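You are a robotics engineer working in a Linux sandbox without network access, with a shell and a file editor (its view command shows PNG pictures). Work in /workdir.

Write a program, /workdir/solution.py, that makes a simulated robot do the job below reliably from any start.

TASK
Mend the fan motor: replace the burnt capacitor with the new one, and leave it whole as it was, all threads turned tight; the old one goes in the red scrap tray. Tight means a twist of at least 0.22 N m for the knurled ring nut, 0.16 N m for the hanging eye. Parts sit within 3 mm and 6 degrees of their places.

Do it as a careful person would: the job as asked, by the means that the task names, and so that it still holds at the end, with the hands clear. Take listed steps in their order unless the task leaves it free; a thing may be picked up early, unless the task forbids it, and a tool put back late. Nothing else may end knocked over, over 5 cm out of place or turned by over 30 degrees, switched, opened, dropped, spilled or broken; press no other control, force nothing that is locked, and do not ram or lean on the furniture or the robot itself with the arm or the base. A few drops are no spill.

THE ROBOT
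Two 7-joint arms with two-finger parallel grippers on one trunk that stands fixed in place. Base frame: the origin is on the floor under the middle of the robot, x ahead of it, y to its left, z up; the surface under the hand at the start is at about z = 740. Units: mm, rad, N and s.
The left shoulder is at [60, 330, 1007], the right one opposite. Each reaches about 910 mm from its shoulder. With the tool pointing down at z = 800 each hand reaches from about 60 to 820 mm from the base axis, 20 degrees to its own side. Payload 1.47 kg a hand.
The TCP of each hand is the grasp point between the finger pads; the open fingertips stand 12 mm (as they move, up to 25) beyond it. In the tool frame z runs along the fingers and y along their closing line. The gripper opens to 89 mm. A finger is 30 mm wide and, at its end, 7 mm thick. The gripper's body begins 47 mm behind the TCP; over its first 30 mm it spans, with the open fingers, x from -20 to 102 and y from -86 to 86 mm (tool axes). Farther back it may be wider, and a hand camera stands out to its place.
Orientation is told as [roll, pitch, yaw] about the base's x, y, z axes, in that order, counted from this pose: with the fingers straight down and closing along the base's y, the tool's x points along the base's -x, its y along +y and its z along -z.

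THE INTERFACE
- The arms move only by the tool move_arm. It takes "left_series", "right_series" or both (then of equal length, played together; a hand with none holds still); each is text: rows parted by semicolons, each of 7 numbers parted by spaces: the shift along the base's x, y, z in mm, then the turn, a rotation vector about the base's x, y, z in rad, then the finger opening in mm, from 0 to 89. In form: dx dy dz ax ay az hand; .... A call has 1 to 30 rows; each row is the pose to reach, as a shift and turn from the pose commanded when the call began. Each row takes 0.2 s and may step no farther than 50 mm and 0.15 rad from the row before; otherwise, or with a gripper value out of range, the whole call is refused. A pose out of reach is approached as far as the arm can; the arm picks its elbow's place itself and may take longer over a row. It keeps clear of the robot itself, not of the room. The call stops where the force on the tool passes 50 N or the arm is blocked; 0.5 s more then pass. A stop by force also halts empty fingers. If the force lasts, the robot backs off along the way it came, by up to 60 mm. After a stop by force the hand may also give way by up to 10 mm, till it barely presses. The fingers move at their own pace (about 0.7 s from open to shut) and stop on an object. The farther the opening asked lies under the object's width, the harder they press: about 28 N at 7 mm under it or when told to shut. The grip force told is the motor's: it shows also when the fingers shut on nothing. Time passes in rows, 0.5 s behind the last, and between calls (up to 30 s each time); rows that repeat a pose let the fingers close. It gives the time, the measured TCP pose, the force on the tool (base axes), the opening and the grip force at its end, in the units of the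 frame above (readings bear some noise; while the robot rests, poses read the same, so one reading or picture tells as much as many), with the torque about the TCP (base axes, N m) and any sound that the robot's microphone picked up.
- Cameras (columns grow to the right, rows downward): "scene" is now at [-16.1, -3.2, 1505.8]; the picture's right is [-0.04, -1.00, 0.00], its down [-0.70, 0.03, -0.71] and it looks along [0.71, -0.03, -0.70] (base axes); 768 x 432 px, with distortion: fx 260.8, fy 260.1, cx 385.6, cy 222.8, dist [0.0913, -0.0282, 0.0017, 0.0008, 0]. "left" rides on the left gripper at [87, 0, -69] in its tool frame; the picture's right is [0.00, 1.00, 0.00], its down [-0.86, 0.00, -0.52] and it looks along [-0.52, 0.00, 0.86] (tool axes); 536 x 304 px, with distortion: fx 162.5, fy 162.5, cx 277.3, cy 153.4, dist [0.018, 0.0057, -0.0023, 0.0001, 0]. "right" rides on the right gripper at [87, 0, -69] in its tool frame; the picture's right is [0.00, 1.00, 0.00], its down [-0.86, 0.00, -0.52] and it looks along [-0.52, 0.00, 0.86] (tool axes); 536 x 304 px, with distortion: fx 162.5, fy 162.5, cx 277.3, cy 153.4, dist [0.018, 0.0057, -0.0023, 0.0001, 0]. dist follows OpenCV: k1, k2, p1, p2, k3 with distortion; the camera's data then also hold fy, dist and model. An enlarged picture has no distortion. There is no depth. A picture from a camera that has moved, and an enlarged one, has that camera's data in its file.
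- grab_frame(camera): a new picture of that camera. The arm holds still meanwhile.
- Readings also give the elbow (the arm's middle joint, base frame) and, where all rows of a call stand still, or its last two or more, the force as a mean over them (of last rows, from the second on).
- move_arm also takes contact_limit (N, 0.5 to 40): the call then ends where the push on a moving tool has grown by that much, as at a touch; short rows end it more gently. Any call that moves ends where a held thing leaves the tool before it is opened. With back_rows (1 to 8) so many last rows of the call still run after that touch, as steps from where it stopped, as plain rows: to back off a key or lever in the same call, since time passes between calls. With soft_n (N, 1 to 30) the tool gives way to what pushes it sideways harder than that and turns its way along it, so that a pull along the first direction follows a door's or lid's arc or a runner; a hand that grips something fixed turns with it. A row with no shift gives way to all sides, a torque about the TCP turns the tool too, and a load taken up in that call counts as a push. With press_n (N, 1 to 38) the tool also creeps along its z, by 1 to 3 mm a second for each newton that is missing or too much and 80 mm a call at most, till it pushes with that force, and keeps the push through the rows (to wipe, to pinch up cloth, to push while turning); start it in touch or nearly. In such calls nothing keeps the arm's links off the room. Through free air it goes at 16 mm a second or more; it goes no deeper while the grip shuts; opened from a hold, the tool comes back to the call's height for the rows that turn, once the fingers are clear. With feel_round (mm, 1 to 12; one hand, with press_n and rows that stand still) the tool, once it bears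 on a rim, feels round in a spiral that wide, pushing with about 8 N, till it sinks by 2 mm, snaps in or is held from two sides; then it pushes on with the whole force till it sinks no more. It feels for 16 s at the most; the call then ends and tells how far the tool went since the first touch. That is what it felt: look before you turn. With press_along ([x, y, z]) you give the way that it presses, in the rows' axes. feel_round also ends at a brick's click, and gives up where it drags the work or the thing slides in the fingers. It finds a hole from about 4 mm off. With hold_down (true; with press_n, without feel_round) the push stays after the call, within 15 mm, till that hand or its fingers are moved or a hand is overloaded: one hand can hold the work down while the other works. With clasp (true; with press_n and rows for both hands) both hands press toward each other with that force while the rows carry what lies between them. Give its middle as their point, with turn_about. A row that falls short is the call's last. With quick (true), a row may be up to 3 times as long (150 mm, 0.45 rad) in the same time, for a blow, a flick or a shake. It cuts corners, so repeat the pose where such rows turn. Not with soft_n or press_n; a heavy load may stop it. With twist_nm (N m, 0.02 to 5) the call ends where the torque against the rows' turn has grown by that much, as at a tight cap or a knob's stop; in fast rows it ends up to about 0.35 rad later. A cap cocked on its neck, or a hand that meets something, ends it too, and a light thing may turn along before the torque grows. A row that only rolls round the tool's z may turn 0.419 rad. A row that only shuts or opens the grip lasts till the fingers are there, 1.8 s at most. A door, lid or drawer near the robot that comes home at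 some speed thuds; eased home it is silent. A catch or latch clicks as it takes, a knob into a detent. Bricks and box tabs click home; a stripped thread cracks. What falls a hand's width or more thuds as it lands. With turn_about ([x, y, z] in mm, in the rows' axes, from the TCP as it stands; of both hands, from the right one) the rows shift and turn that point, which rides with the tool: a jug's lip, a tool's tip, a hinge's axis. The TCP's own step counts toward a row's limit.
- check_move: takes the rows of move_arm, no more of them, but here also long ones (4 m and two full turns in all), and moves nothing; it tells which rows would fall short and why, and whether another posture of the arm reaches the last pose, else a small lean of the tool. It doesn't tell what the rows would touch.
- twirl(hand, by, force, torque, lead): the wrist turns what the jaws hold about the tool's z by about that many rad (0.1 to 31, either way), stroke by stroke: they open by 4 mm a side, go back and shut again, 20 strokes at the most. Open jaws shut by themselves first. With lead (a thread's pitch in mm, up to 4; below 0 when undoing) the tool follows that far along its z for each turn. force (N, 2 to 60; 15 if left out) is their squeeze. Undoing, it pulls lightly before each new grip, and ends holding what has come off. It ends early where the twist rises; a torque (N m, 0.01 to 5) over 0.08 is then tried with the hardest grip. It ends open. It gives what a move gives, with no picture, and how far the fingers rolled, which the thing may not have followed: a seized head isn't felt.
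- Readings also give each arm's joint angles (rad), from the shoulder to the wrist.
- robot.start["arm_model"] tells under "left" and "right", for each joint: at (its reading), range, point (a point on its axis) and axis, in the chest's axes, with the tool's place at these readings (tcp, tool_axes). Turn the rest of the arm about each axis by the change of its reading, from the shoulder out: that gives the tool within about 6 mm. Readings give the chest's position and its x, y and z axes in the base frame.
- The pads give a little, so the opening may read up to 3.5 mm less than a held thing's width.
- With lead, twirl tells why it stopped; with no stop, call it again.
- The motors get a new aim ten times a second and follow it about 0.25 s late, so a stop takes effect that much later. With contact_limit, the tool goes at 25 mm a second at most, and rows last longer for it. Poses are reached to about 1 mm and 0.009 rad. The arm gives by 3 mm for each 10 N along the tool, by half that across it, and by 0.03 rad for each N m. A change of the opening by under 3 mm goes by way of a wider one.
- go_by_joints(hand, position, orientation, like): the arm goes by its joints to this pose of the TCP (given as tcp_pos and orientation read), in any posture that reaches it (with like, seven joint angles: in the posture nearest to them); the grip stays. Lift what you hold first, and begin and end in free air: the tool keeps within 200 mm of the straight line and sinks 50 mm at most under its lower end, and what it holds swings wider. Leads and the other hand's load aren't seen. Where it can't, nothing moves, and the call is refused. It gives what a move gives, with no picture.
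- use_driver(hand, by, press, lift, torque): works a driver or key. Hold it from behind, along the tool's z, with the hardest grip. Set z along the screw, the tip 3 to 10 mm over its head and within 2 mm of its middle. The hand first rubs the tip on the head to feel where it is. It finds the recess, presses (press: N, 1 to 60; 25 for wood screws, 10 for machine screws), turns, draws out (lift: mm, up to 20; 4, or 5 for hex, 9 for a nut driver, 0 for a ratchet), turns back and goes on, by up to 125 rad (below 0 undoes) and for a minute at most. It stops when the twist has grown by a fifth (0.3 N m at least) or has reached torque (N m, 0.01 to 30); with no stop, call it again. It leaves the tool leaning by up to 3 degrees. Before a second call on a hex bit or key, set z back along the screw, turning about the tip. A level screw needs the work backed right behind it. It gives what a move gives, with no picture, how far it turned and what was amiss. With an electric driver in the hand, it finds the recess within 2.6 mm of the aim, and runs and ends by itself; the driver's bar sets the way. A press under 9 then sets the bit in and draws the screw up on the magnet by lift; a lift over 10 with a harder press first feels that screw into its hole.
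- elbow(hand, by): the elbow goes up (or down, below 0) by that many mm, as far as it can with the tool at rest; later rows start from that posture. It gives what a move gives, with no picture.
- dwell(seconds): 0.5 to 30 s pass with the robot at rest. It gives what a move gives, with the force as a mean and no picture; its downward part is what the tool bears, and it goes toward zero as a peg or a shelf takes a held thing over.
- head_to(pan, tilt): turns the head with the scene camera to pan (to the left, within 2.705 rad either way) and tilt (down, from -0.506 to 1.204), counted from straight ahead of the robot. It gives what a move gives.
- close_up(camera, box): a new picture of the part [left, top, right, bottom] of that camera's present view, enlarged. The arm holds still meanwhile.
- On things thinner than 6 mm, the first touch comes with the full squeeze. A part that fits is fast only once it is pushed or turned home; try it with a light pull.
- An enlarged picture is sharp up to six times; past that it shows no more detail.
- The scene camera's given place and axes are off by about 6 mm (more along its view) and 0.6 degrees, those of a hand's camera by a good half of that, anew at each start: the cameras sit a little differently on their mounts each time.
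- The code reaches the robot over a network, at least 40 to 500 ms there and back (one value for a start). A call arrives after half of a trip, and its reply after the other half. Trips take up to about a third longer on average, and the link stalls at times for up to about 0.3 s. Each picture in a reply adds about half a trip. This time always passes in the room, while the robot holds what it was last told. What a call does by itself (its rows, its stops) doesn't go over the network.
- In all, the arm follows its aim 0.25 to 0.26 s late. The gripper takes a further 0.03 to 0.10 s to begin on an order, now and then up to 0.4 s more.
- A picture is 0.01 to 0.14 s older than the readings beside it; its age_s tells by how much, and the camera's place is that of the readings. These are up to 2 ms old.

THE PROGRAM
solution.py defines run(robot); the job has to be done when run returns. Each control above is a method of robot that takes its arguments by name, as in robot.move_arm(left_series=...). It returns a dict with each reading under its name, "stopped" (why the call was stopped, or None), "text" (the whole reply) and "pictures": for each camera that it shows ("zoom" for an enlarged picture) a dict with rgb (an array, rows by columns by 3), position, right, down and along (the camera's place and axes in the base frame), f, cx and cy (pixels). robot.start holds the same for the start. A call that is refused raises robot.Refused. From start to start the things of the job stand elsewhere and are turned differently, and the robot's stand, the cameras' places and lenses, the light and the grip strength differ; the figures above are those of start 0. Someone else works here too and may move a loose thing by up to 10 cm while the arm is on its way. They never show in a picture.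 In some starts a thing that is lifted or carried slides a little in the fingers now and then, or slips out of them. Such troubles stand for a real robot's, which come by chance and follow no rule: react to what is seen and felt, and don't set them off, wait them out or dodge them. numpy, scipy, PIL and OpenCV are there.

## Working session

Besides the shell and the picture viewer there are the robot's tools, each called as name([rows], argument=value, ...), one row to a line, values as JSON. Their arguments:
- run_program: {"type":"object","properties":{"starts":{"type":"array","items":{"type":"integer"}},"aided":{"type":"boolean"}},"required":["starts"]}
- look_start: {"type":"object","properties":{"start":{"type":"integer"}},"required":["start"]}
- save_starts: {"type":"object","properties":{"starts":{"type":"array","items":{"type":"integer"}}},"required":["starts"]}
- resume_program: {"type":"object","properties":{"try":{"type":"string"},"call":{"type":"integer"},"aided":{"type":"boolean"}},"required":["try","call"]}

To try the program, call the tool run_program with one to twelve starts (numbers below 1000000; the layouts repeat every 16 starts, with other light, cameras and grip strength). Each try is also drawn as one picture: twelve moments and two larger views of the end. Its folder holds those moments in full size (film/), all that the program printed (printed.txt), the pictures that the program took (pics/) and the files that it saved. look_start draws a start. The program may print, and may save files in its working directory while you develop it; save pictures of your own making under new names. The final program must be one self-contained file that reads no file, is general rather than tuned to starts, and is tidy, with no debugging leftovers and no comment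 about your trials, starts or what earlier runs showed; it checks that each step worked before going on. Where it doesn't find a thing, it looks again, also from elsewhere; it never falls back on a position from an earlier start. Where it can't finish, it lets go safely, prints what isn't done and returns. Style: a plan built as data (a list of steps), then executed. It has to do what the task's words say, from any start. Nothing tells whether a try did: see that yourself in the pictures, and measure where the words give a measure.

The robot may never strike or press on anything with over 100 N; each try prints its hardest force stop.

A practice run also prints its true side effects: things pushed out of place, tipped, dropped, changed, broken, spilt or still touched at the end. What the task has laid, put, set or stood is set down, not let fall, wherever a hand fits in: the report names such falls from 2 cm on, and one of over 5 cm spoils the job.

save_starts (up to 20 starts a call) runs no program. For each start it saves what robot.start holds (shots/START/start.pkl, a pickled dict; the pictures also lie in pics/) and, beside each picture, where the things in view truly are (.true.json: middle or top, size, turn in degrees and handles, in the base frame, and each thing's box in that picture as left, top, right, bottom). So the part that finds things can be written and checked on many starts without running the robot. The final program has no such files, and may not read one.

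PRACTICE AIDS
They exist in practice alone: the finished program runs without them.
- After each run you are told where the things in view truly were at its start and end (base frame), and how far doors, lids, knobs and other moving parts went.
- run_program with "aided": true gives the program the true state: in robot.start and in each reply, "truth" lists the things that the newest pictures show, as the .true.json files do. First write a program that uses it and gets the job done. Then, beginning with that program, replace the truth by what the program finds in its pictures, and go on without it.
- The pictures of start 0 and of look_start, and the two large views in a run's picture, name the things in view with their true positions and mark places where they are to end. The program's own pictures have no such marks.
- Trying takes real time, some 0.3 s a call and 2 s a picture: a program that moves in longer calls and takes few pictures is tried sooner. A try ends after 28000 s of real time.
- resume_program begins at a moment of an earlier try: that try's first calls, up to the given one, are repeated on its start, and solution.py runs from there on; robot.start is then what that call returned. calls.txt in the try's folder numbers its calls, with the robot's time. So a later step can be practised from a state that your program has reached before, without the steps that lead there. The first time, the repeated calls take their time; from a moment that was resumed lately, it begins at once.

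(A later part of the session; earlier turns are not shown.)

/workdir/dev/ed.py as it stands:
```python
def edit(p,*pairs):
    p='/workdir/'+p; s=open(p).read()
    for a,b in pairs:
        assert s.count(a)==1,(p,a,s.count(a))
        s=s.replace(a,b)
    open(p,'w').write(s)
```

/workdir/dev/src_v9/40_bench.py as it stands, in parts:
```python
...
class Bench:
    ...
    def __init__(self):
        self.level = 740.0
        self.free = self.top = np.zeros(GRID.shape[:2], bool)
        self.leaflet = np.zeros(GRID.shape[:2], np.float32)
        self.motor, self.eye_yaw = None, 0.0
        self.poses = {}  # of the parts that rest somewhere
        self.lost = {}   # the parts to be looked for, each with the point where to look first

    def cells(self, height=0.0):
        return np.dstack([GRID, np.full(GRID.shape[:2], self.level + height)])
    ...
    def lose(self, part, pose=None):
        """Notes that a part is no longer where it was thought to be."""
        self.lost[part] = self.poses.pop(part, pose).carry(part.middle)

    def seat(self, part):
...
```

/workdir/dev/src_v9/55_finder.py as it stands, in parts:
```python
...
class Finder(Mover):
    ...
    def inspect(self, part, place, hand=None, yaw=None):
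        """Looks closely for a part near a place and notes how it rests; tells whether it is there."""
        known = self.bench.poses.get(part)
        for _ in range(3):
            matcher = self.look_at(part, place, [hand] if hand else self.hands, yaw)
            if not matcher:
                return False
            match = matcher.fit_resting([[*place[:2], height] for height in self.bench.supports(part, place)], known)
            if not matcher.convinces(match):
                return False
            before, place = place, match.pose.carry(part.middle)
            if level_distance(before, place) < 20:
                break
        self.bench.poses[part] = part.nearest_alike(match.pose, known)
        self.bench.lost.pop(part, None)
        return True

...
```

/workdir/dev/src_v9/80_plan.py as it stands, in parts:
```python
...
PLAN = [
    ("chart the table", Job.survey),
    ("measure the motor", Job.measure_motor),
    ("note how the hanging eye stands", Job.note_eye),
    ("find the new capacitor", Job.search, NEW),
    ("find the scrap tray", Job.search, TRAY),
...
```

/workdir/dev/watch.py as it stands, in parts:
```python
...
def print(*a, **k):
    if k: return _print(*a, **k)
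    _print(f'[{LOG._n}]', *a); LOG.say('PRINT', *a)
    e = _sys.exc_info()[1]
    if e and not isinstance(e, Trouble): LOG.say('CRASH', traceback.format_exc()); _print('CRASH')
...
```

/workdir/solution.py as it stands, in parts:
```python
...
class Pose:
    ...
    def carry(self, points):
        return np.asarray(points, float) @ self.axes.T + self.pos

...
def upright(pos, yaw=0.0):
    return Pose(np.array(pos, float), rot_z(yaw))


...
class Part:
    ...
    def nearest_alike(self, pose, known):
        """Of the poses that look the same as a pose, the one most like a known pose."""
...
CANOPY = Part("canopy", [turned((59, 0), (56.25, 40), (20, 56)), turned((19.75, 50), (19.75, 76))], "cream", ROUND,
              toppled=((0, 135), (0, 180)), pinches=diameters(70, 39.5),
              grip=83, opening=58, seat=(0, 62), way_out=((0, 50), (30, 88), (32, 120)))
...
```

```bash
cd /workdir && wc -l runs/069_start160/calls.txt runs/068_start155/calls.txt runs/068_start156/calls.txt; head -c 1500 runs/068_start155/calls.txt; echo; grep -n -i "left the\|leaves\|slip\|thud" runs/068_start155/calls.txt runs/068_start156/calls.txt | cut -c1-400
```

```text
  527 runs/069_start160/calls.txt
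  516 runs/068_start155/calls.txt
  505 runs/068_start156/calls.txt
 1548 total
1 2.6 s go_by_joints
2 5.2 s go_by_joints
3 6.5 s head_to
4 6.7 s close_up
5 7.0 s close_up
6 12.7 s move_arm
7 14.6 s move_arm
8 14.8 s close_up
9 17.5 s move_arm
10 20.3 s go_by_joints
11 24.2 s move_arm
12 24.4 s close_up
13 27.5 s move_arm
14 27.7 s close_up
15 30.3 s move_arm
16 30.5 s close_up
17 33.1 s move_arm
18 33.3 s close_up
19 35.7 s move_arm
20 36.0 s close_up
21 38.4 s move_arm
22 38.5 s close_up
23 40.4 s move_arm
24 41.9 s move_arm
25 44.4 s move_arm
26 46.3 s move_arm
27 47.4 s move_arm
28 51.5 s move_arm
29 51.7 s close_up
30 55.0 s move_arm
31 55.1 s close_up
32 57.3 s move_arm
33 59.0 s move_arm
34 60.1 s move_arm
35 60.3 s close_up
36 63.5 s move_arm
37 63.7 s close_up
38 66.3 s move_arm
39 69.6 s move_arm
40 69.8 s close_up
41 74.3 s move_arm
42 74.5 s close_up
43 78.8 s move_arm
44 79.0 s close_up
45 82.6 s move_arm
46 82.8 s close_up
47 86.3 s move_arm
48 87.2 s move_arm
49 89.9 s move_arm
50 90.8 s move_arm
51 92.5 s move_arm
52 95.6 s move_arm
53 96.9 s move_arm
54 98.2 s move_arm
55 100.5 s move_arm
56 101.4 s move_arm
57 102.3 s move_arm
58 103.6 s move_arm
59 106.2 s move_arm
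60 107.5 s move_arm
61 108.8 s move_arm
62 111.0 s move_arm
63 112.5 s move_arm
64 115.0 s move_arm
65 116.4 s move_arm
66 117.7 s move_arm
67 120.0 s move_arm
68 120.8 s move_arm
69 122.2 s move_arm
70 124.7 s move_arm
71 126.0 s move_arm
72 127.3 s move_arm
73 129.7 s move_arm
74 130.6 s move_arm
75 131.8 s move_arm
76 134.4 s move_arm
77 135.7 s move_arm
78 137.0 s move_a
```

```bash
cd /workdir && cat build.sh; ls src; cat dev/log.py | head -120; cat dev/resume.py | head -60
```

```text
#!/bin/bash
# build.sh [dev files...]: concatenates the sources and the given dev files into solution.py
cd /workdir; cat src/*.py "$@" > solution.py; python3 -m pyflakes solution.py 2>/dev/null | grep -v "LOG\|redefinition"; python3 -c "import ast;ast.parse(open('solution.py').read())"; wc -l solution.py
10_motion.py
20_parts.py
30_sight.py
35_match.py
40_bench.py
50_mover.py
55_finder.py
60_handler.py
70_job.py
80_plan.py

import pickle, traceback
class Logged:
    """Dev harness: logs every call to a file."""
    def __init__(self, robot):
        self._r = robot; self.start = robot.start; self.Refused = robot.Refused
        self._f = open('log.txt', 'w'); self._n = 0; self.truth = {}; self.records = []; self.last = robot.start
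        self._note(robot.start)
    def _note(self, r):
        for t in r.get('truth', []) or []: self.truth[t['name']] = t
    def say(self, *a):
        print('   #', *a, file=self._f, flush=True)
    def __getattr__(self, name):
        fn = getattr(self._r, name)
        def call(**kw):
            self._n += 1
            try: r = fn(**kw)
            except Exception as e:
                print(self._n, name, 'REFUSED', e, file=self._f, flush=True); raise
            s = 'right' if ('right_series' in kw or kw.get('hand') == 'right') else 'left'
            k2 = {k: v for k, v in kw.items() if not k.endswith('_series')}
            rows = kw.get(s + '_series', '').split(';')
            last = ' '.join(f'{float(v):.3g}' for v in rows[-1].split())
            if s + '_tcp_pos' in r:
                self.last = r
                print(f"{self._n} t={r['time']} {s[0]} {name if name != 'move_arm' else ''}[{len(rows)}: {last}]{k2 or ''} p={r[s+'_tcp_pos']} o={r[s+'_orientation']} F={r[s+'_wrist_force']} T={r[s+'_ft_torque']} op={r[s+'_opening']} j={np.round(r[s+'_joint angles'],2).tolist()} j7={r[s+'_joint angles'][6]:.2f}",
                      ('STOP ' + r['stopped'][:90].replace('(left hand): ', '').replace('stopped in ', '').replace('the force on the tool ', '')[:48]) if r['stopped'] else '',
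                      [l[:160] for l in r['text'].split('\n') if not l.startswith(('left', 'right', 'chest', 'head', 'time', 'stop'))] or '', file=self._f, flush=True)
            else:
                print(self._n, name, last, k2, r['text'][:200] if name == 'check_move' else '', file=self._f, flush=True)
            if r.get('pictures'):
                self._note(r)
                for key, p in r['pictures'].items():
                    self.records.append(dict(n=self._n, tag=getattr(self, 'tag', ''), camera=kw.get('camera'), pic={k: v for k, v in p.items()}, truth=r.get('truth'), extra=getattr(self, 'extra', None),
                        state={k: v for k, v in self.last.items() if k.startswith(('left', 'right', 'time'))}))
            return r
        return call
    tag = ''; extra = None
    def close(self):
        self._f.close()
        for rec in self.records:
            rec['pic']['png'] = cv2.imencode('.png', rec['pic'].pop('rgb'))[1]
        pickle.dump(self.records, open('records.pkl', 'wb'))

_run = run
def run(robot):
    global LOG
    LOG = Logged(robot)
    try:
        _run(LOG)
    except Exception:
        LOG.say(traceback.format_exc()); print(traceback.format_exc()[-300:])
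    finally:
        LOG.close()

# dev only: rebuilds the job's state at a resumed moment of a logged try
import re as _re2, pickle as _pk
def _resumed_job(robot, run, poses):
    pictures = {}
    for c in ('scene', 'left', 'right'):
        pictures.update(robot.grab_frame(camera=c)['pictures'])
    robot.start = dict(robot.dwell(seconds=0.5), pictures=pictures)
    job = Job(robot)
    recs = _pk.load(open(f'/workdir/runs/{run}/records.pkl', 'rb'))
    def pic(r): return dict(r['pic'], rgb=cv2.imdecode(r['pic']['png'], cv2.IMREAD_COLOR))
    r = recs[1]; job.head.grey = recs[-1]['extra']['grey']
    view = View(pic(r), pose_of(r['pic']), job.head.grey)
    job.head.learn_grey(job.bench.cells()[40:175:4, 90:290:4].reshape(-1, 3), view)
    job.bench.chart(view)
    for hand in job.hands:
        mine = [r for r in recs if r['camera'] == hand.side]
        if not mine: continue
        r, cam = mine[-1], job.cameras[hand]
        cam.grey = r['extra']['grey']; reading = pose_of(r['pic'])
        reading = Pose(np.array(r['state'][hand.side + '_tcp_pos']) + reading.axes @ (cam.mount.pos @ cam.mount.axes), reading.axes)
        cam.error = reading.inverse() @ Pose(*r['extra']['view'])
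    m = _re2.search(r'MOTOR (\[[^\]]*\])', open(f'/workdir/runs/{run}/log.txt').read())
    job.bench.poses.clear(); job.bench.place_motor(upright(eval(m.group(1))), poses)
    job.working = min(job.hands, key=lambda hand: hand.pos[2])
    return job
def _steps(job, steps):
    for action, *arguments in steps:
        if not carry_out(job, action, *arguments): print('FAILED'); return
```

View /workdir/runs/069_start160/film.png

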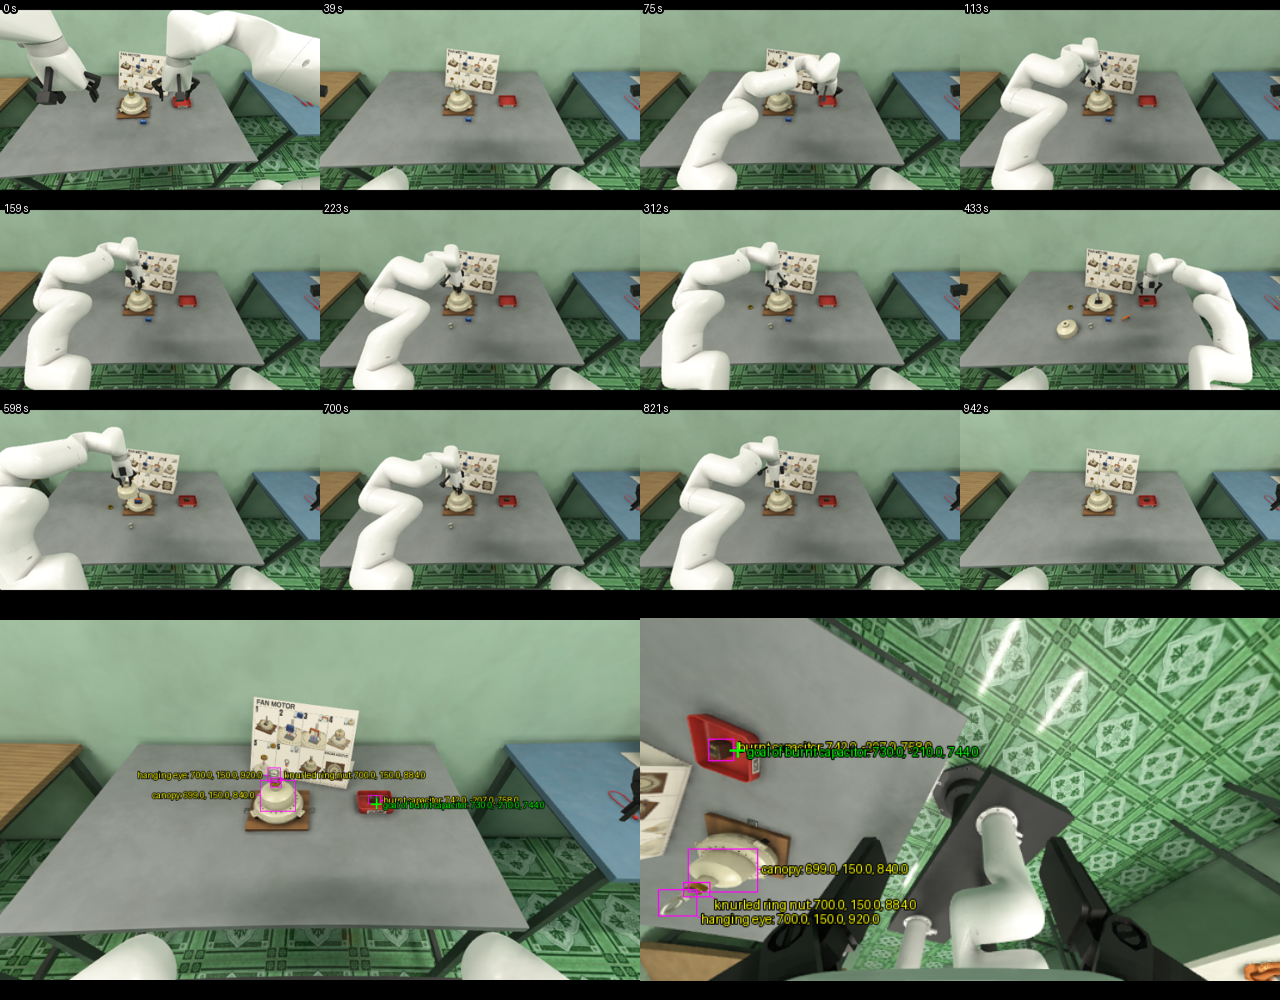

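View /workdir/runs/068_start155/film.png

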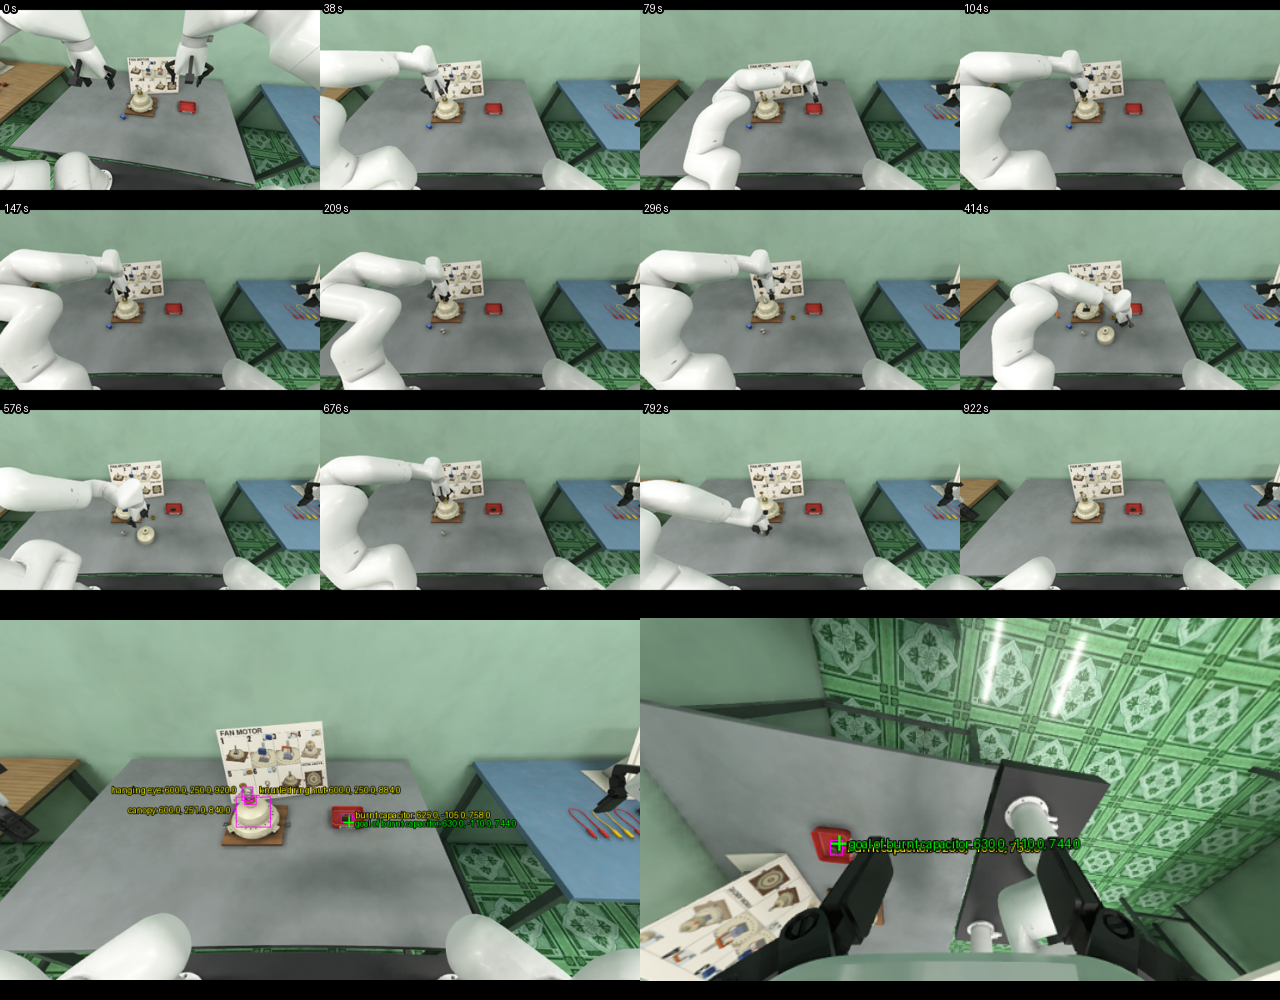

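```bash
cd /workdir && cat src/*.py | md5sum && sed -n 37,68p solution.py && sed -n 875,886p solution.py && sed -n 1034,1050p solution.py && cat dev/ed.py
```

```text
8b6f667a17e63d258697030705ed736d  -
def wrap(angle):
    return (angle + math.pi) % (2 * math.pi) - math.pi


def turn(vector):
    return Rotation.from_rotvec(vector).as_matrix()


def turn_vector(axes):
    return Rotation.from_matrix(axes).as_rotvec()


def turn_between(start, end):
    """The shortest turn from one direction to another."""
    return Rotation.align_vectors([end], [start])[0].as_rotvec()


def rot_z(angle):
    return turn([0.0, 0.0, angle])


def rot_y(angle):
    return turn([0.0, angle, 0.0])


def unit(vector):
    return np.asarray(vector, float) / np.linalg.norm(vector)


def level_distance(a, b):
    return np.linalg.norm(a[..., :2] - b[..., :2], axis=-1)

    def terrain(self, margin, skip=()):
        """A chart of the heights of all that stands on the table, widened by a margin."""
        pieces = [self.motor.carry(piece) for piece in BOARD + HOUSING + FITTINGS]
        pieces += [pose.carry(piece) for part, pose in self.poses.items() if part not in skip for piece in part.pieces]
        return widened(np.maximum(relief(pieces), self.level + self.leaflet), margin)

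    def airspace(self):
        """The heights that a travelling hand stays above. A lost part may be anywhere, and lean on something."""
        unseen = max((part.height if part is TRAY else 2.6 * part.radius for part in self.lost), default=0.0)
        return np.maximum(self.terrain(14), self.level + unseen) + 20

    def spots(self, room):
    def survey(self):
        """Takes the arms out of the head's view and charts the table."""
        bench = self.bench
        for hand in self.hands:
            hand.retire()
        pan, tilt = next(self.gazes)
        self.robot.head_to(pan=pan, tilt=tilt)
        self.head.look()
        view = self.overview()
        self.head.learn_grey(bench.cells()[40:175:4, 90:290:4].reshape(-1, 3), view)
        bench.chart(view)
        for camera in self.cameras.values():
            camera.learn_grey(bench.spots(20))
        for part in (NEW, TRAY):
            bench.lost[part] = next(iter(bench.sightings(view, part)), bench.motor.pos)

    def measure_motor(self):
def edit(p,*pairs):
    p='/workdir/'+p; s=open(p).read()
    for a,b in pairs:
        assert s.count(a)==1,(p,a,s.count(a))
        s=s.replace(a,b)
    open(p,'w').write(s)
```

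```bash
cd /workdir && cp -r src dev/src_v10 && python3 - <<'E'
import sys; sys.path.insert(0,'dev')
from ed import edit
edit('src/40_bench.py',
 ("""        self.lost = {}   # the parts to be looked for, each with the point where to look first
""","""        self.lost = {}   # the parts to be looked for, each with the point where to look first
        self.yaws = {}   # how each part was turned when it got lost
"""),
 ("""        self.lost[part] = self.poses.pop(part, pose).carry(part.middle)
""","""        pose = self.poses.pop(part, pose)
        self.lost[part], self.yaws[part] = pose.carry(part.middle), pose.yaw
"""))
edit('src/55_finder.py',
 ("""        self.bench.poses[part] = part.nearest_alike(match.pose, known)
""","""        if part is CANOPY and match.pose.stands and not known:  # no picture shows how it is turned
            known = upright(place, self.bench.yaws[part])
        self.bench.poses[part] = part.nearest_alike(match.pose, known)
"""))
E
./build.sh && diff dev/clean_v10.py solution.py; cp solution.py dev/clean_v11.py; md5sum solution.py
```

```text
1724 solution.py
830a831
>         self.yaws = {}   # how each part was turned when it got lost
861c862,863
<         self.lost[part] = self.poses.pop(part, pose).carry(part.middle)
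---
>         pose = self.poses.pop(part, pose)
>         self.lost[part], self.yaws[part] = pose.carry(part.middle), pose.yaw
1118a1121,1122
>         if part is CANOPY and match.pose.stands and not known:  # no picture shows how it is turned
>             known = upright(place, self.bench.yaws[part])
48560dd120f5e0c86779a3379739cb18  solution.py
```

run_program(starts=[155,156,160,164])

```text
start 155: the program ran to its end; ended at 995 s after 565 calls; force stops 0; side effects: none; picture: runs/070_start155/film.png
truly, at the start (base frame, mm): canopy middle [600.0, 250.0, 840.0], turned -90.0 degrees; new capacitor middle [464.0, 359.0, 754.0], turned 61.0 degrees; knurled ring nut middle [600.0, 250.0, 884.0], turned -90.0 degrees; hanging eye middle [600.0, 250.0, 920.0], turned -90.0 degrees; fan scrap tray top [630.0, -110.0, 744.0], turned -90.0 degrees
truly, at the end (base frame, mm): canopy middle [600.0, 249.0, 840.0], turned -90.0 degrees; new capacitor middle [569.0, 250.0, 820.0], turned -90.0 degrees; knurled ring nut middle [600.0, 250.0, 884.0], turned 178.0 degrees; hanging eye middle [600.0, 250.0, 920.0], turned 92.0 degrees; burnt capacitor middle [627.0, -114.0, 758.0], turned 90.0 degrees; fan scrap tray top [630.0, -110.0, 744.0], turned -90.0 degrees
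Trouble: the clip slipped out of the fingers.
The fan motor is mended.

start 156: the program ran to its end; ended at 830 s after 514 calls; force stops 0; side effects: none; picture: runs/070_start156/film.png
truly, at the start (base frame, mm): canopy middle [700.0, 150.0, 840.0], turned -90.0 degrees; new capacitor middle [720.0, -40.0, 754.0], turned 133.0 degrees; knurled ring nut middle [700.0, 150.0, 884.0], turned -90.0 degrees; hanging eye middle [700.0, 150.0, 920.0], turned -90.0 degrees; fan scrap tray top [730.0, -210.0, 744.0], turned -90.0 degrees
truly, at the end (base frame, mm): canopy middle [700.0, 149.0, 840.0], turned -90.0 degrees; new capacitor middle [669.0, 150.0, 820.0], turned -90.0 degrees; knurled ring nut middle [700.0, 150.0, 884.0], turned -179.0 degrees; hanging eye middle [700.0, 150.0, 920.0], turned 90.0 degrees; burnt capacitor middle [736.0, -213.0, 758.0], turned -89.0 degrees; fan scrap tray top [730.0, -210.0, 744.0], turned -90.0 degrees
The fan motor is mended.

start 160: the program ran to its end; ended at 901 s after 503 calls; force stops 0; side effects: none; picture: runs/070_start160/film.png
truly, at the start (base frame, mm): canopy middle [700.0, 150.0, 840.0], turned -90.0 degrees; new capacitor middle [556.0, 76.0, 754.0], turned -96.0 degrees; knurled ring nut middle [700.0, 150.0, 884.0], turned -90.0 degrees; hanging eye middle [700.0, 150.0, 920.0], turned -90.0 degrees; fan scrap tray top [730.0, -210.0, 744.0], turned -90.0 degrees
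truly, at the end (base frame, mm): canopy middle [700.0, 149.0, 840.0], turned -90.0 degrees; new capacitor middle [669.0, 150.0, 820.0], turned -91.0 degrees; knurled ring nut middle [700.0, 150.0, 884.0], turned -174.0 degrees; hanging eye middle [700.0, 150.0, 920.0], turned 95.0 degrees; burnt capacitor middle [734.0, -208.0, 758.0], turned -90.0 degrees; fan scrap tray top [730.0, -210.0, 744.0], turned -90.0 degrees
The fan motor is mended.

start 164: the program ran to its end; ended at 828 s after 512 calls; force stops 0; side effects: none; picture: runs/070_start164/film.png
truly, at the start (base frame, mm): canopy middle [600.0, 250.0, 840.0], turned -90.0 degrees; new capacitor middle [600.0, 50.0, 754.0], turned 164.0 degrees; knurled ring nut middle [600.0, 250.0, 884.0], turned -90.0 degrees; hanging eye middle [600.0, 250.0, 920.0], turned -90.0 degrees; fan scrap tray top [560.0, -54.0, 744.0], turned -180.0 degrees
truly, at the end (base frame, mm): canopy middle [600.0, 250.0, 840.0], turned -90.0 degrees; new capacitor middle [569.0, 250.0, 820.0], turned -90.0 degrees; knurled ring nut middle [600.0, 250.0, 884.0], turned 164.0 degrees; hanging eye middle [600.0, 250.0, 920.0], turned 91.0 degrees; burnt capacitor middle [561.0, -53.0, 758.0], turned 0.0 degrees; fan scrap tray top [560.0, -54.0, 744.0], turned -180.0 degrees
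The fan motor is mended.
```

```bash
cd /workdir && cat > dev/forget_canopy.py <<'E'

# dev only: forgets where the canopy stands, so that it has to be found again
def _forget(job):
    job.bench.lose(CANOPY)
    print("forgot the canopy at yaw", round(math.degrees(job.bench.yaws[CANOPY])))
PLAN.insert([step[0] for step in PLAN].index("put on the canopy"), ("forget the canopy", _forget))
E
./build.sh dev/forget_canopy.py
```

```text
1730 solution.py
```

run_program(starts=[155,160,166])

```text
start 155: the program ran to its end; ended at 924 s after 524 calls; force stops 0; side effects: none; picture: runs/071_start155/film.png
truly, at the start (base frame, mm): canopy middle [600.0, 250.0, 840.0], turned -90.0 degrees; new capacitor middle [464.0, 359.0, 754.0], turned 61.0 degrees; knurled ring nut middle [600.0, 250.0, 884.0], turned -90.0 degrees; hanging eye middle [600.0, 250.0, 920.0], turned -90.0 degrees; fan scrap tray top [630.0, -110.0, 744.0], turned -90.0 degrees
truly, at the end (base frame, mm): canopy middle [600.0, 249.0, 840.0], turned -90.0 degrees; new capacitor middle [569.0, 250.0, 820.0], turned -90.0 degrees; knurled ring nut middle [600.0, 250.0, 884.0], turned 166.0 degrees; hanging eye middle [600.0, 250.0, 920.0], turned 94.0 degrees; burnt capacitor middle [632.0, -110.0, 758.0], turned -91.0 degrees; fan scrap tray top [630.0, -110.0, 744.0], turned -90.0 degrees
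Trouble: the canopy slipped out of the fingers.
forgot the canopy at yaw 0
The fan motor is mended.

start 160: the program ran to its end; ended at 631 s after 334 calls; force stops 0; side effects: fan ring on the floor; picture: runs/071_start160/film.png
truly, at the start (base frame, mm): canopy middle [700.0, 150.0, 840.0], turned -90.0 degrees; new capacitor middle [556.0, 76.0, 754.0], turned -96.0 degrees; knurled ring nut middle [700.0, 150.0, 884.0], turned -90.0 degrees; hanging eye middle [700.0, 150.0, 920.0], turned -90.0 degrees; fan scrap tray top [730.0, -210.0, 744.0], turned -90.0 degrees
truly, at the end (base frame, mm): canopy middle [700.0, 149.0, 840.0], turned -90.0 degrees; new capacitor middle [556.0, 76.0, 754.0], turned -96.0 degrees; knurled ring nut middle [436.0, 1045.0, 6.0], turned -116.0 degrees; hanging eye middle [500.0, 185.0, 766.0], turned -71.0 degrees; fan scrap tray top [730.0, -210.0, 744.0], turned -90.0 degrees
Trouble: the ring nut slipped out of the fingers.
Trouble: the ring nut is nowhere to be seen.
Trouble: the ring nut is nowhere to be seen.
Trouble: the ring nut is nowhere to be seen.
Trouble: the ring nut is nowhere to be seen.
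Trouble: the ring nut is nowhere to be seen.
Trouble: the ring nut is nowhere to be seen.
Not done: unscrew the ring nut; lift off the canopy; find the socket; pull off the clip; lay the burnt capacitor in the scrap tray; plug in the new capacitor; push on the clip; forget the canopy; put on the canopy; screw on the ring nut and tighten it; screw on the hanging eye and tighten it.

start 166: the program ran to its end; ended at 982 s after 524 calls; force stops 0; side effects: none; picture: runs/071_start166/film.png
truly, at the start (base frame, mm): canopy middle [650.0, 250.0, 840.0], turned -90.0 degrees; new capacitor middle [451.0, 196.0, 754.0], turned -114.0 degrees; knurled ring nut middle [650.0, 250.0, 884.0], turned -90.0 degrees; hanging eye middle [650.0, 250.0, 920.0], turned -90.0 degrees; fan scrap tray top [654.0, 11.0, 744.0], turned -126.0 degrees; red scrap tray middle [654.0, 11.0, 755.0], turned -126.0 degrees
truly, at the end (base frame, mm): canopy middle [651.0, 249.0, 840.0], turned -90.0 degrees; new capacitor middle [619.0, 250.0, 820.0], turned -90.0 degrees; knurled ring nut middle [650.0, 250.0, 884.0], turned 162.0 degrees; hanging eye middle [650.0, 250.0, 920.0], turned -87.0 degrees; burnt capacitor middle [657.0, 13.0, 758.0], turned 53.0 degrees; fan scrap tray top [654.0, 11.0, 744.0], turned -126.0 degrees
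forgot the canopy at yaw 30
Trouble: the hanging eye does not go into its place.
The fan motor is mended.
```

```bash
cd /workdir && ./build.sh && md5sum solution.py && ls runs/071_start160 runs/071_start160/pics | head -80; awk '{printf "%s:%s:%s ", $1,$2,substr($4,1,5)}' runs/071_start160/calls.txt | fold -w 200 | sed -n 8,20p
```

```text
1724 solution.py
48560dd120f5e0c86779a3379739cb18  solution.py
runs/071_start160:
calls.txt
film
film.png
pics
printed.txt
solution.py

runs/071_start160/pics:
000_left.json
000_left.png
000_right.json
000_right.png
000_scene.json
000_scene.png
005_zoom.json
005_zoom.png
006_zoom.json
006_zoom.png
010_zoom.json
010_zoom.png
012_zoom.json
012_zoom.png
015_zoom.json
015_zoom.png
017_zoom.json
017_zoom.png
020_zoom.json
020_zoom.png
022_zoom.json
022_zoom.png
025_zoom.json
025_zoom.png
040_zoom.json
040_zoom.png
042_zoom.json
042_zoom.png
046_zoom.json
046_zoom.png
049_zoom.json
049_zoom.png
052_zoom.json
052_zoom.png
054_zoom.json
054_zoom.png
197_zoom.json
197_zoom.png
200_zoom.json
200_zoom.png
202_zoom.json
202_zoom.png
205_zoom.json
205_zoom.png
207_zoom.json
207_zoom.png
209_zoom.json
209_zoom.png
212_zoom.json
212_zoom.png
214_zoom.json
214_zoom.png
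216_zoom.json
216_zoom.png
218_zoom.json
218_zoom.png
220_zoom.json
220_zoom.png
230_zoom.json
230_zoom.png
233_zoom.json
233_zoom.png
235_zoom.json
235_zoom.png
238_zoom.json
238_zoom.png
240_zoom.json
240_zoom.png
242_zoom.json
242_zoom.png
244_zoom.json
e_ 99:175.3:move_ 100:180.2:move_ 101:183.1:move_ 102:185.6:move_ 103:187.7:move_ 104:188.8:move_ 105:190.0:move_ 106:193.5:move_ 107:194.7:move_ 108:195.8:move_ 109:199.2:move_ 110:200.2:move_ 111:20
1.5:move_ 112:205.2:move_ 113:206.5:move_ 114:207.6:move_ 115:211.1:move_ 116:212.4:move_ 117:216.1:move_ 118:217.6:move_ 119:218.7:move_ 120:222.1:move_ 121:223.0:move_ 122:224.4:move_ 123:228.1:move
_ 124:229.6:move_ 125:230.7:move_ 126:234.1:move_ 127:235.0:move_ 128:236.3:move_ 129:240.1:move_ 130:241.6:move_ 131:242.8:move_ 132:246.1:move_ 133:247.0:move_ 134:248.0:move_ 135:249.1:move_ 136:25
2.8:move_ 137:254.2:move_ 138:255.4:move_ 139:258.7:move_ 140:259.7:move_ 141:260.8:move_ 142:264.5:move_ 143:266.0:move_ 144:267.1:move_ 145:270.5:move_ 146:271.8:move_ 147:275.5:move_ 148:276.9:move
_ 149:278.4:move_ 150:279.3:move_ 151:280.5:move_ 152:281.6:move_ 153:282.9:move_ 154:287.7:move_ 155:292.2:move_ 156:293.6:move_ 157:300.3:move_ 158:301.4:move_ 159:302.5:move_ 160:305.2:move_ 161:30
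7.4:move_ 162:307.6:close 163:311.9:move_ 164:312.1:close 165:314.5:move_ 166:314.8:close 167:319.4:move_ 168:321.2:go_by 169:321.4:close 170:325.2:move_ 171:325.4:close 172:328.1:move_ 173:328.3:clos
e 174:330.9:move_ 175:331.1:close 176:333.5:move_ 177:333.7:close 178:336.5:move_ 179:336.7:close 180:338.8:move_ 181:339.0:close 182:342.3:move_ 183:342.5:close 184:348.0:move_ 185:349.7:move_ 186:35
0.8:move_ 187:357.6:move_ 188:358.8:move_ 189:360.4:move_ 190:363.0:move_ 191:365.1:move_ 192:365.4:close 193:369.6:move_ 194:369.9:close 195:372.1:move_ 196:372.3:close 197:376.9:move_ 198:379.4:go_b
y 199:379.6:close 200:384.0:move_ 201:384.3:close 202:386.1:move_ 203:386.4:close 204:389.0:move_ 205:389.2:close 206:391.7:move_ 207:391.9:close 208:394.0:move_ 209:394.2:close 210:396.5:move_ 211:39
6.8:close 212:400.7:move_ 213:401.0:close 214:406.5:move_ 215:407.8:move_ 216:408.7:move_ 217:415.5:move_ 218:416.7:move_ 219:418.4:move_ 220:421.0:move_ 221:423.1:move_ 222:423.4:close 223:427.6:move
_ 224:427.9:close 225:430.2:move_ 226:430.5:close 227:434.4:move_ 228:436.0:go_by 229:436.2:close 230:440.0:move_ 231:440.2:close 232:442.1:move_ 233:442.3:close 234:444.5:move_ 235:444.8:close 236:44
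7.1:move_ 237:447.3:close 238:449.4:move_ 239:449.7:close 240:451.7:move_ 241:452.0:close 242:456.0:move_ 243:456.2:close 244:461.6:move_ 245:463.1:move_ 246:469.9:move_ 247:471.0:move_ 248:472.6:move
_ 249:475.9:move_ 250:478.2:move_ 251:478.4:close 252:482.7:move_ 253:482.9:close 254:485.1:move_ 255:485.3:close 256:489.9:move_ 257:492.3:go_by 258:492.5:close 259:496.8:move_ 260:497.1:close 261:49
```

View /workdir/runs/071_start160/film.png

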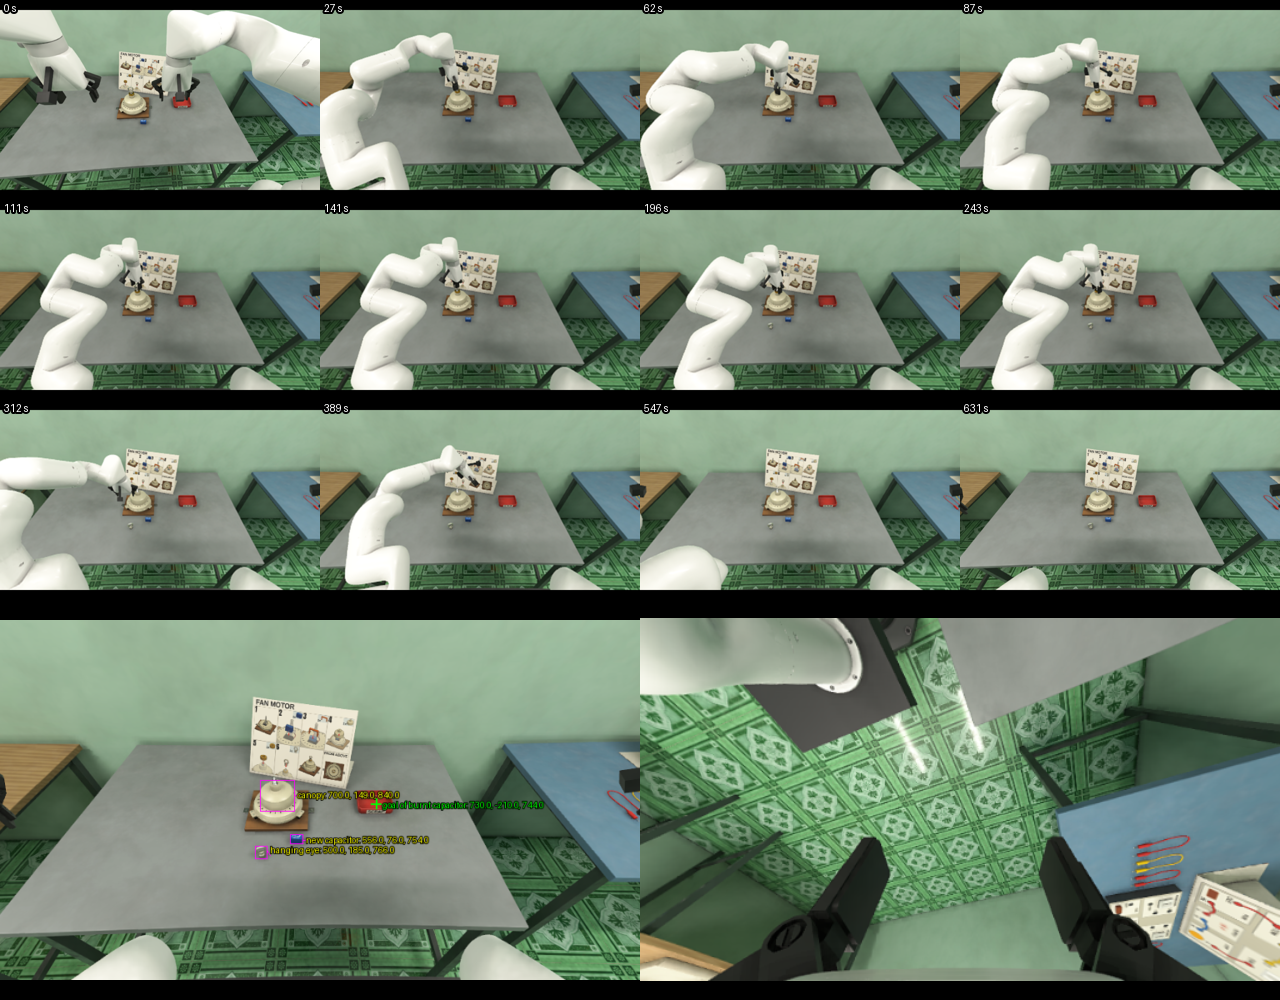

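```bash
cd /workdir && echo "nut slips by run:"; grep -l "ring nut slipped" runs/*/printed.txt | while read f; do echo "$f $(grep -c 'ring nut slipped' $f) $(tail -1 $f | cut -c1-50)"; done; echo; echo "all slips"; cat runs/06[0-9]*/printed.txt runs/07*/printed.txt | grep Trouble | sort | uniq -c | sort -rn
```

```text
nut slips by run:
runs/016_start25/printed.txt 1 TROUBLE in screw_on knurled ring nut : the knurled
runs/022_start39/printed.txt 1 [563] The fan motor is mended.
runs/023_start48/printed.txt 1 [1381] Not done: screw on the ring nut and tighten
runs/023_start49/printed.txt 1 [594] The fan motor is mended.
runs/023_start52/printed.txt 1 [546] Not done: screw on the hanging eye and tight
runs/023_start53/printed.txt 1 [302] Not done: unscrew the ring nut; lift off the
runs/023_start56/printed.txt 2 [730] The fan motor is mended.
runs/024_start58/printed.txt 1 [555] The fan motor is mended.
runs/025_start26/printed.txt 1 [394] Not done: put on the canopy; screw on the ri
runs/025_start29/printed.txt 1 [903] The fan motor is mended.
runs/025_start30/printed.txt 1 [576] The fan motor is mended.
runs/025_start34/printed.txt 1 [517] The fan motor is mended.
runs/025_start35/printed.txt 1 [620] The fan motor is mended.
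runs/025_start46/printed.txt 1 [385] Not done: lift off the canopy; find the sock
runs/025_start50/printed.txt 1 [610] Not done: lift off the canopy; find the sock
runs/025_start51/printed.txt 1 [570] The fan motor is mended.
runs/025_start54/printed.txt 1 [647] Not done: lift off the canopy; find the sock
runs/026_start64/printed.txt 1 The fan motor is mended.
runs/032_start14/printed.txt 2 [622] The fan motor is mended.
runs/034_start1/printed.txt 1 [660] The fan motor is mended.
runs/034_start10/printed.txt 1 [745] The fan motor is mended.
runs/034_start11/printed.txt 1 [605] Not done: lift off the canopy; find the sock
runs/034_start12/printed.txt 1 [771] Not done: screw on the hanging eye and tight
runs/034_start15/printed.txt 1 [664] The fan motor is mended.
runs/034_start3/printed.txt 1 [614] The fan motor is mended.
runs/034_start5/printed.txt 1 [649] Not done: screw on the hanging eye and tight
runs/034_start8/printed.txt 1 [716] The fan motor is mended.
runs/034_start9/printed.txt 2 [652] The fan motor is mended.
runs/040_start11/printed.txt 1 [626] The fan motor is mended.
runs/040_start12/printed.txt 1 [829] The fan motor is mended.
runs/040_start14/printed.txt 1 [554] Not done: screw on the ring nut and tighten 
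runs/040_start23/printed.txt 1 [571] The fan motor is mended.
runs/040_start26/printed.txt 1 [500] The fan motor is mended.
runs/040_start4/printed.txt 1 [561] The fan motor is mended.
runs/040_start5/printed.txt 1 [682] The fan motor is mended.
runs/040_start6/printed.txt 1 [607] The fan motor is mended.
runs/044_start1/printed.txt 1 [327] Not done: unscrew the ring nut; lift off the
runs/044_start10/printed.txt 1 [634] The fan motor is mended.
runs/044_start14/printed.txt 1 [1739] The fan motor is mended.
runs/044_start18/printed.txt 1 [536] Not done: lift off the canopy; find the sock
runs/044_start22/printed.txt 1 [752] The fan motor is mended.
runs/044_start3/printed.txt 1 [668] The fan motor is mended.
runs/044_start31/printed.txt 1 [547] Not done: lift off the canopy; find the sock
runs/044_start33/printed.txt 1 [328] Not done: unscrew the ring nut; lift off the
runs/044_start7/printed.txt 1 [647] The fan motor is mended.
runs/044_start8/printed.txt 1 [649] The fan motor is mended.
runs/044_start9/printed.txt 1 [594] The fan motor is mended.
runs/045_start76/printed.txt 1 The fan motor is mended.
runs/045_start78/printed.txt 3 The fan motor is mended.
runs/047_start4/printed.txt 1 [484] FAILED
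runs/048_start99/printed.txt 1 The fan motor is mended.
runs/058_start109/printed.txt 1 The fan motor is mended.
runs/058_start111/printed.txt 2 The fan motor is mended.
runs/062_start128/printed.txt 1 The fan motor is mended.
runs/063_start138/printed.txt 1 The fan motor is mended.
runs/063_start142/printed.txt 1 The fan motor is mended.
runs/063_start145/printed.txt 1 The fan motor is mended.
runs/068_start149/printed.txt 1 The fan motor is mended.
runs/069_start165/printed.txt 1 The fan motor is mended.
runs/069_start170/printed.txt 1 The fan motor is mended.
runs/071_start160/printed.txt 1 Not done: unscrew the ring nut; lift off the canop

all slips
      8 Trouble: the ring nut slipped out of the fingers.
      6 Trouble: the ring nut is nowhere to be seen.
      4 Trouble: the canopy slipped out of the fingers.
      3 Trouble: the new capacitor slipped out of the fingers.
      3 Trouble: the hanging eye slipped out of the fingers.
      2 Trouble: the fingers missed the canopy.
      2 Trouble: the clip slipped out of the fingers.
      1 [564] Trouble: the fingers missed the canopy.
      1 [496] Trouble: the clip slipped out of the fingers.
      1 [490] Trouble: the clip slipped out of the fingers.
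      1 [459] Trouble: the clip slipped out of the fingers.
      1 [308] Trouble: the clip slipped out of the fingers.
      1 [308] Trouble: the canopy slipped out of the fingers.
      1 [176] Trouble: the canopy slipped out of the fingers.
      1 Trouble: the ring nut did not go home.
      1 Trouble: the hanging eye does not go into its place.
      1 Trouble: the fingers met something at the canopy.
      1 Trouble: the clip did not go home.
```

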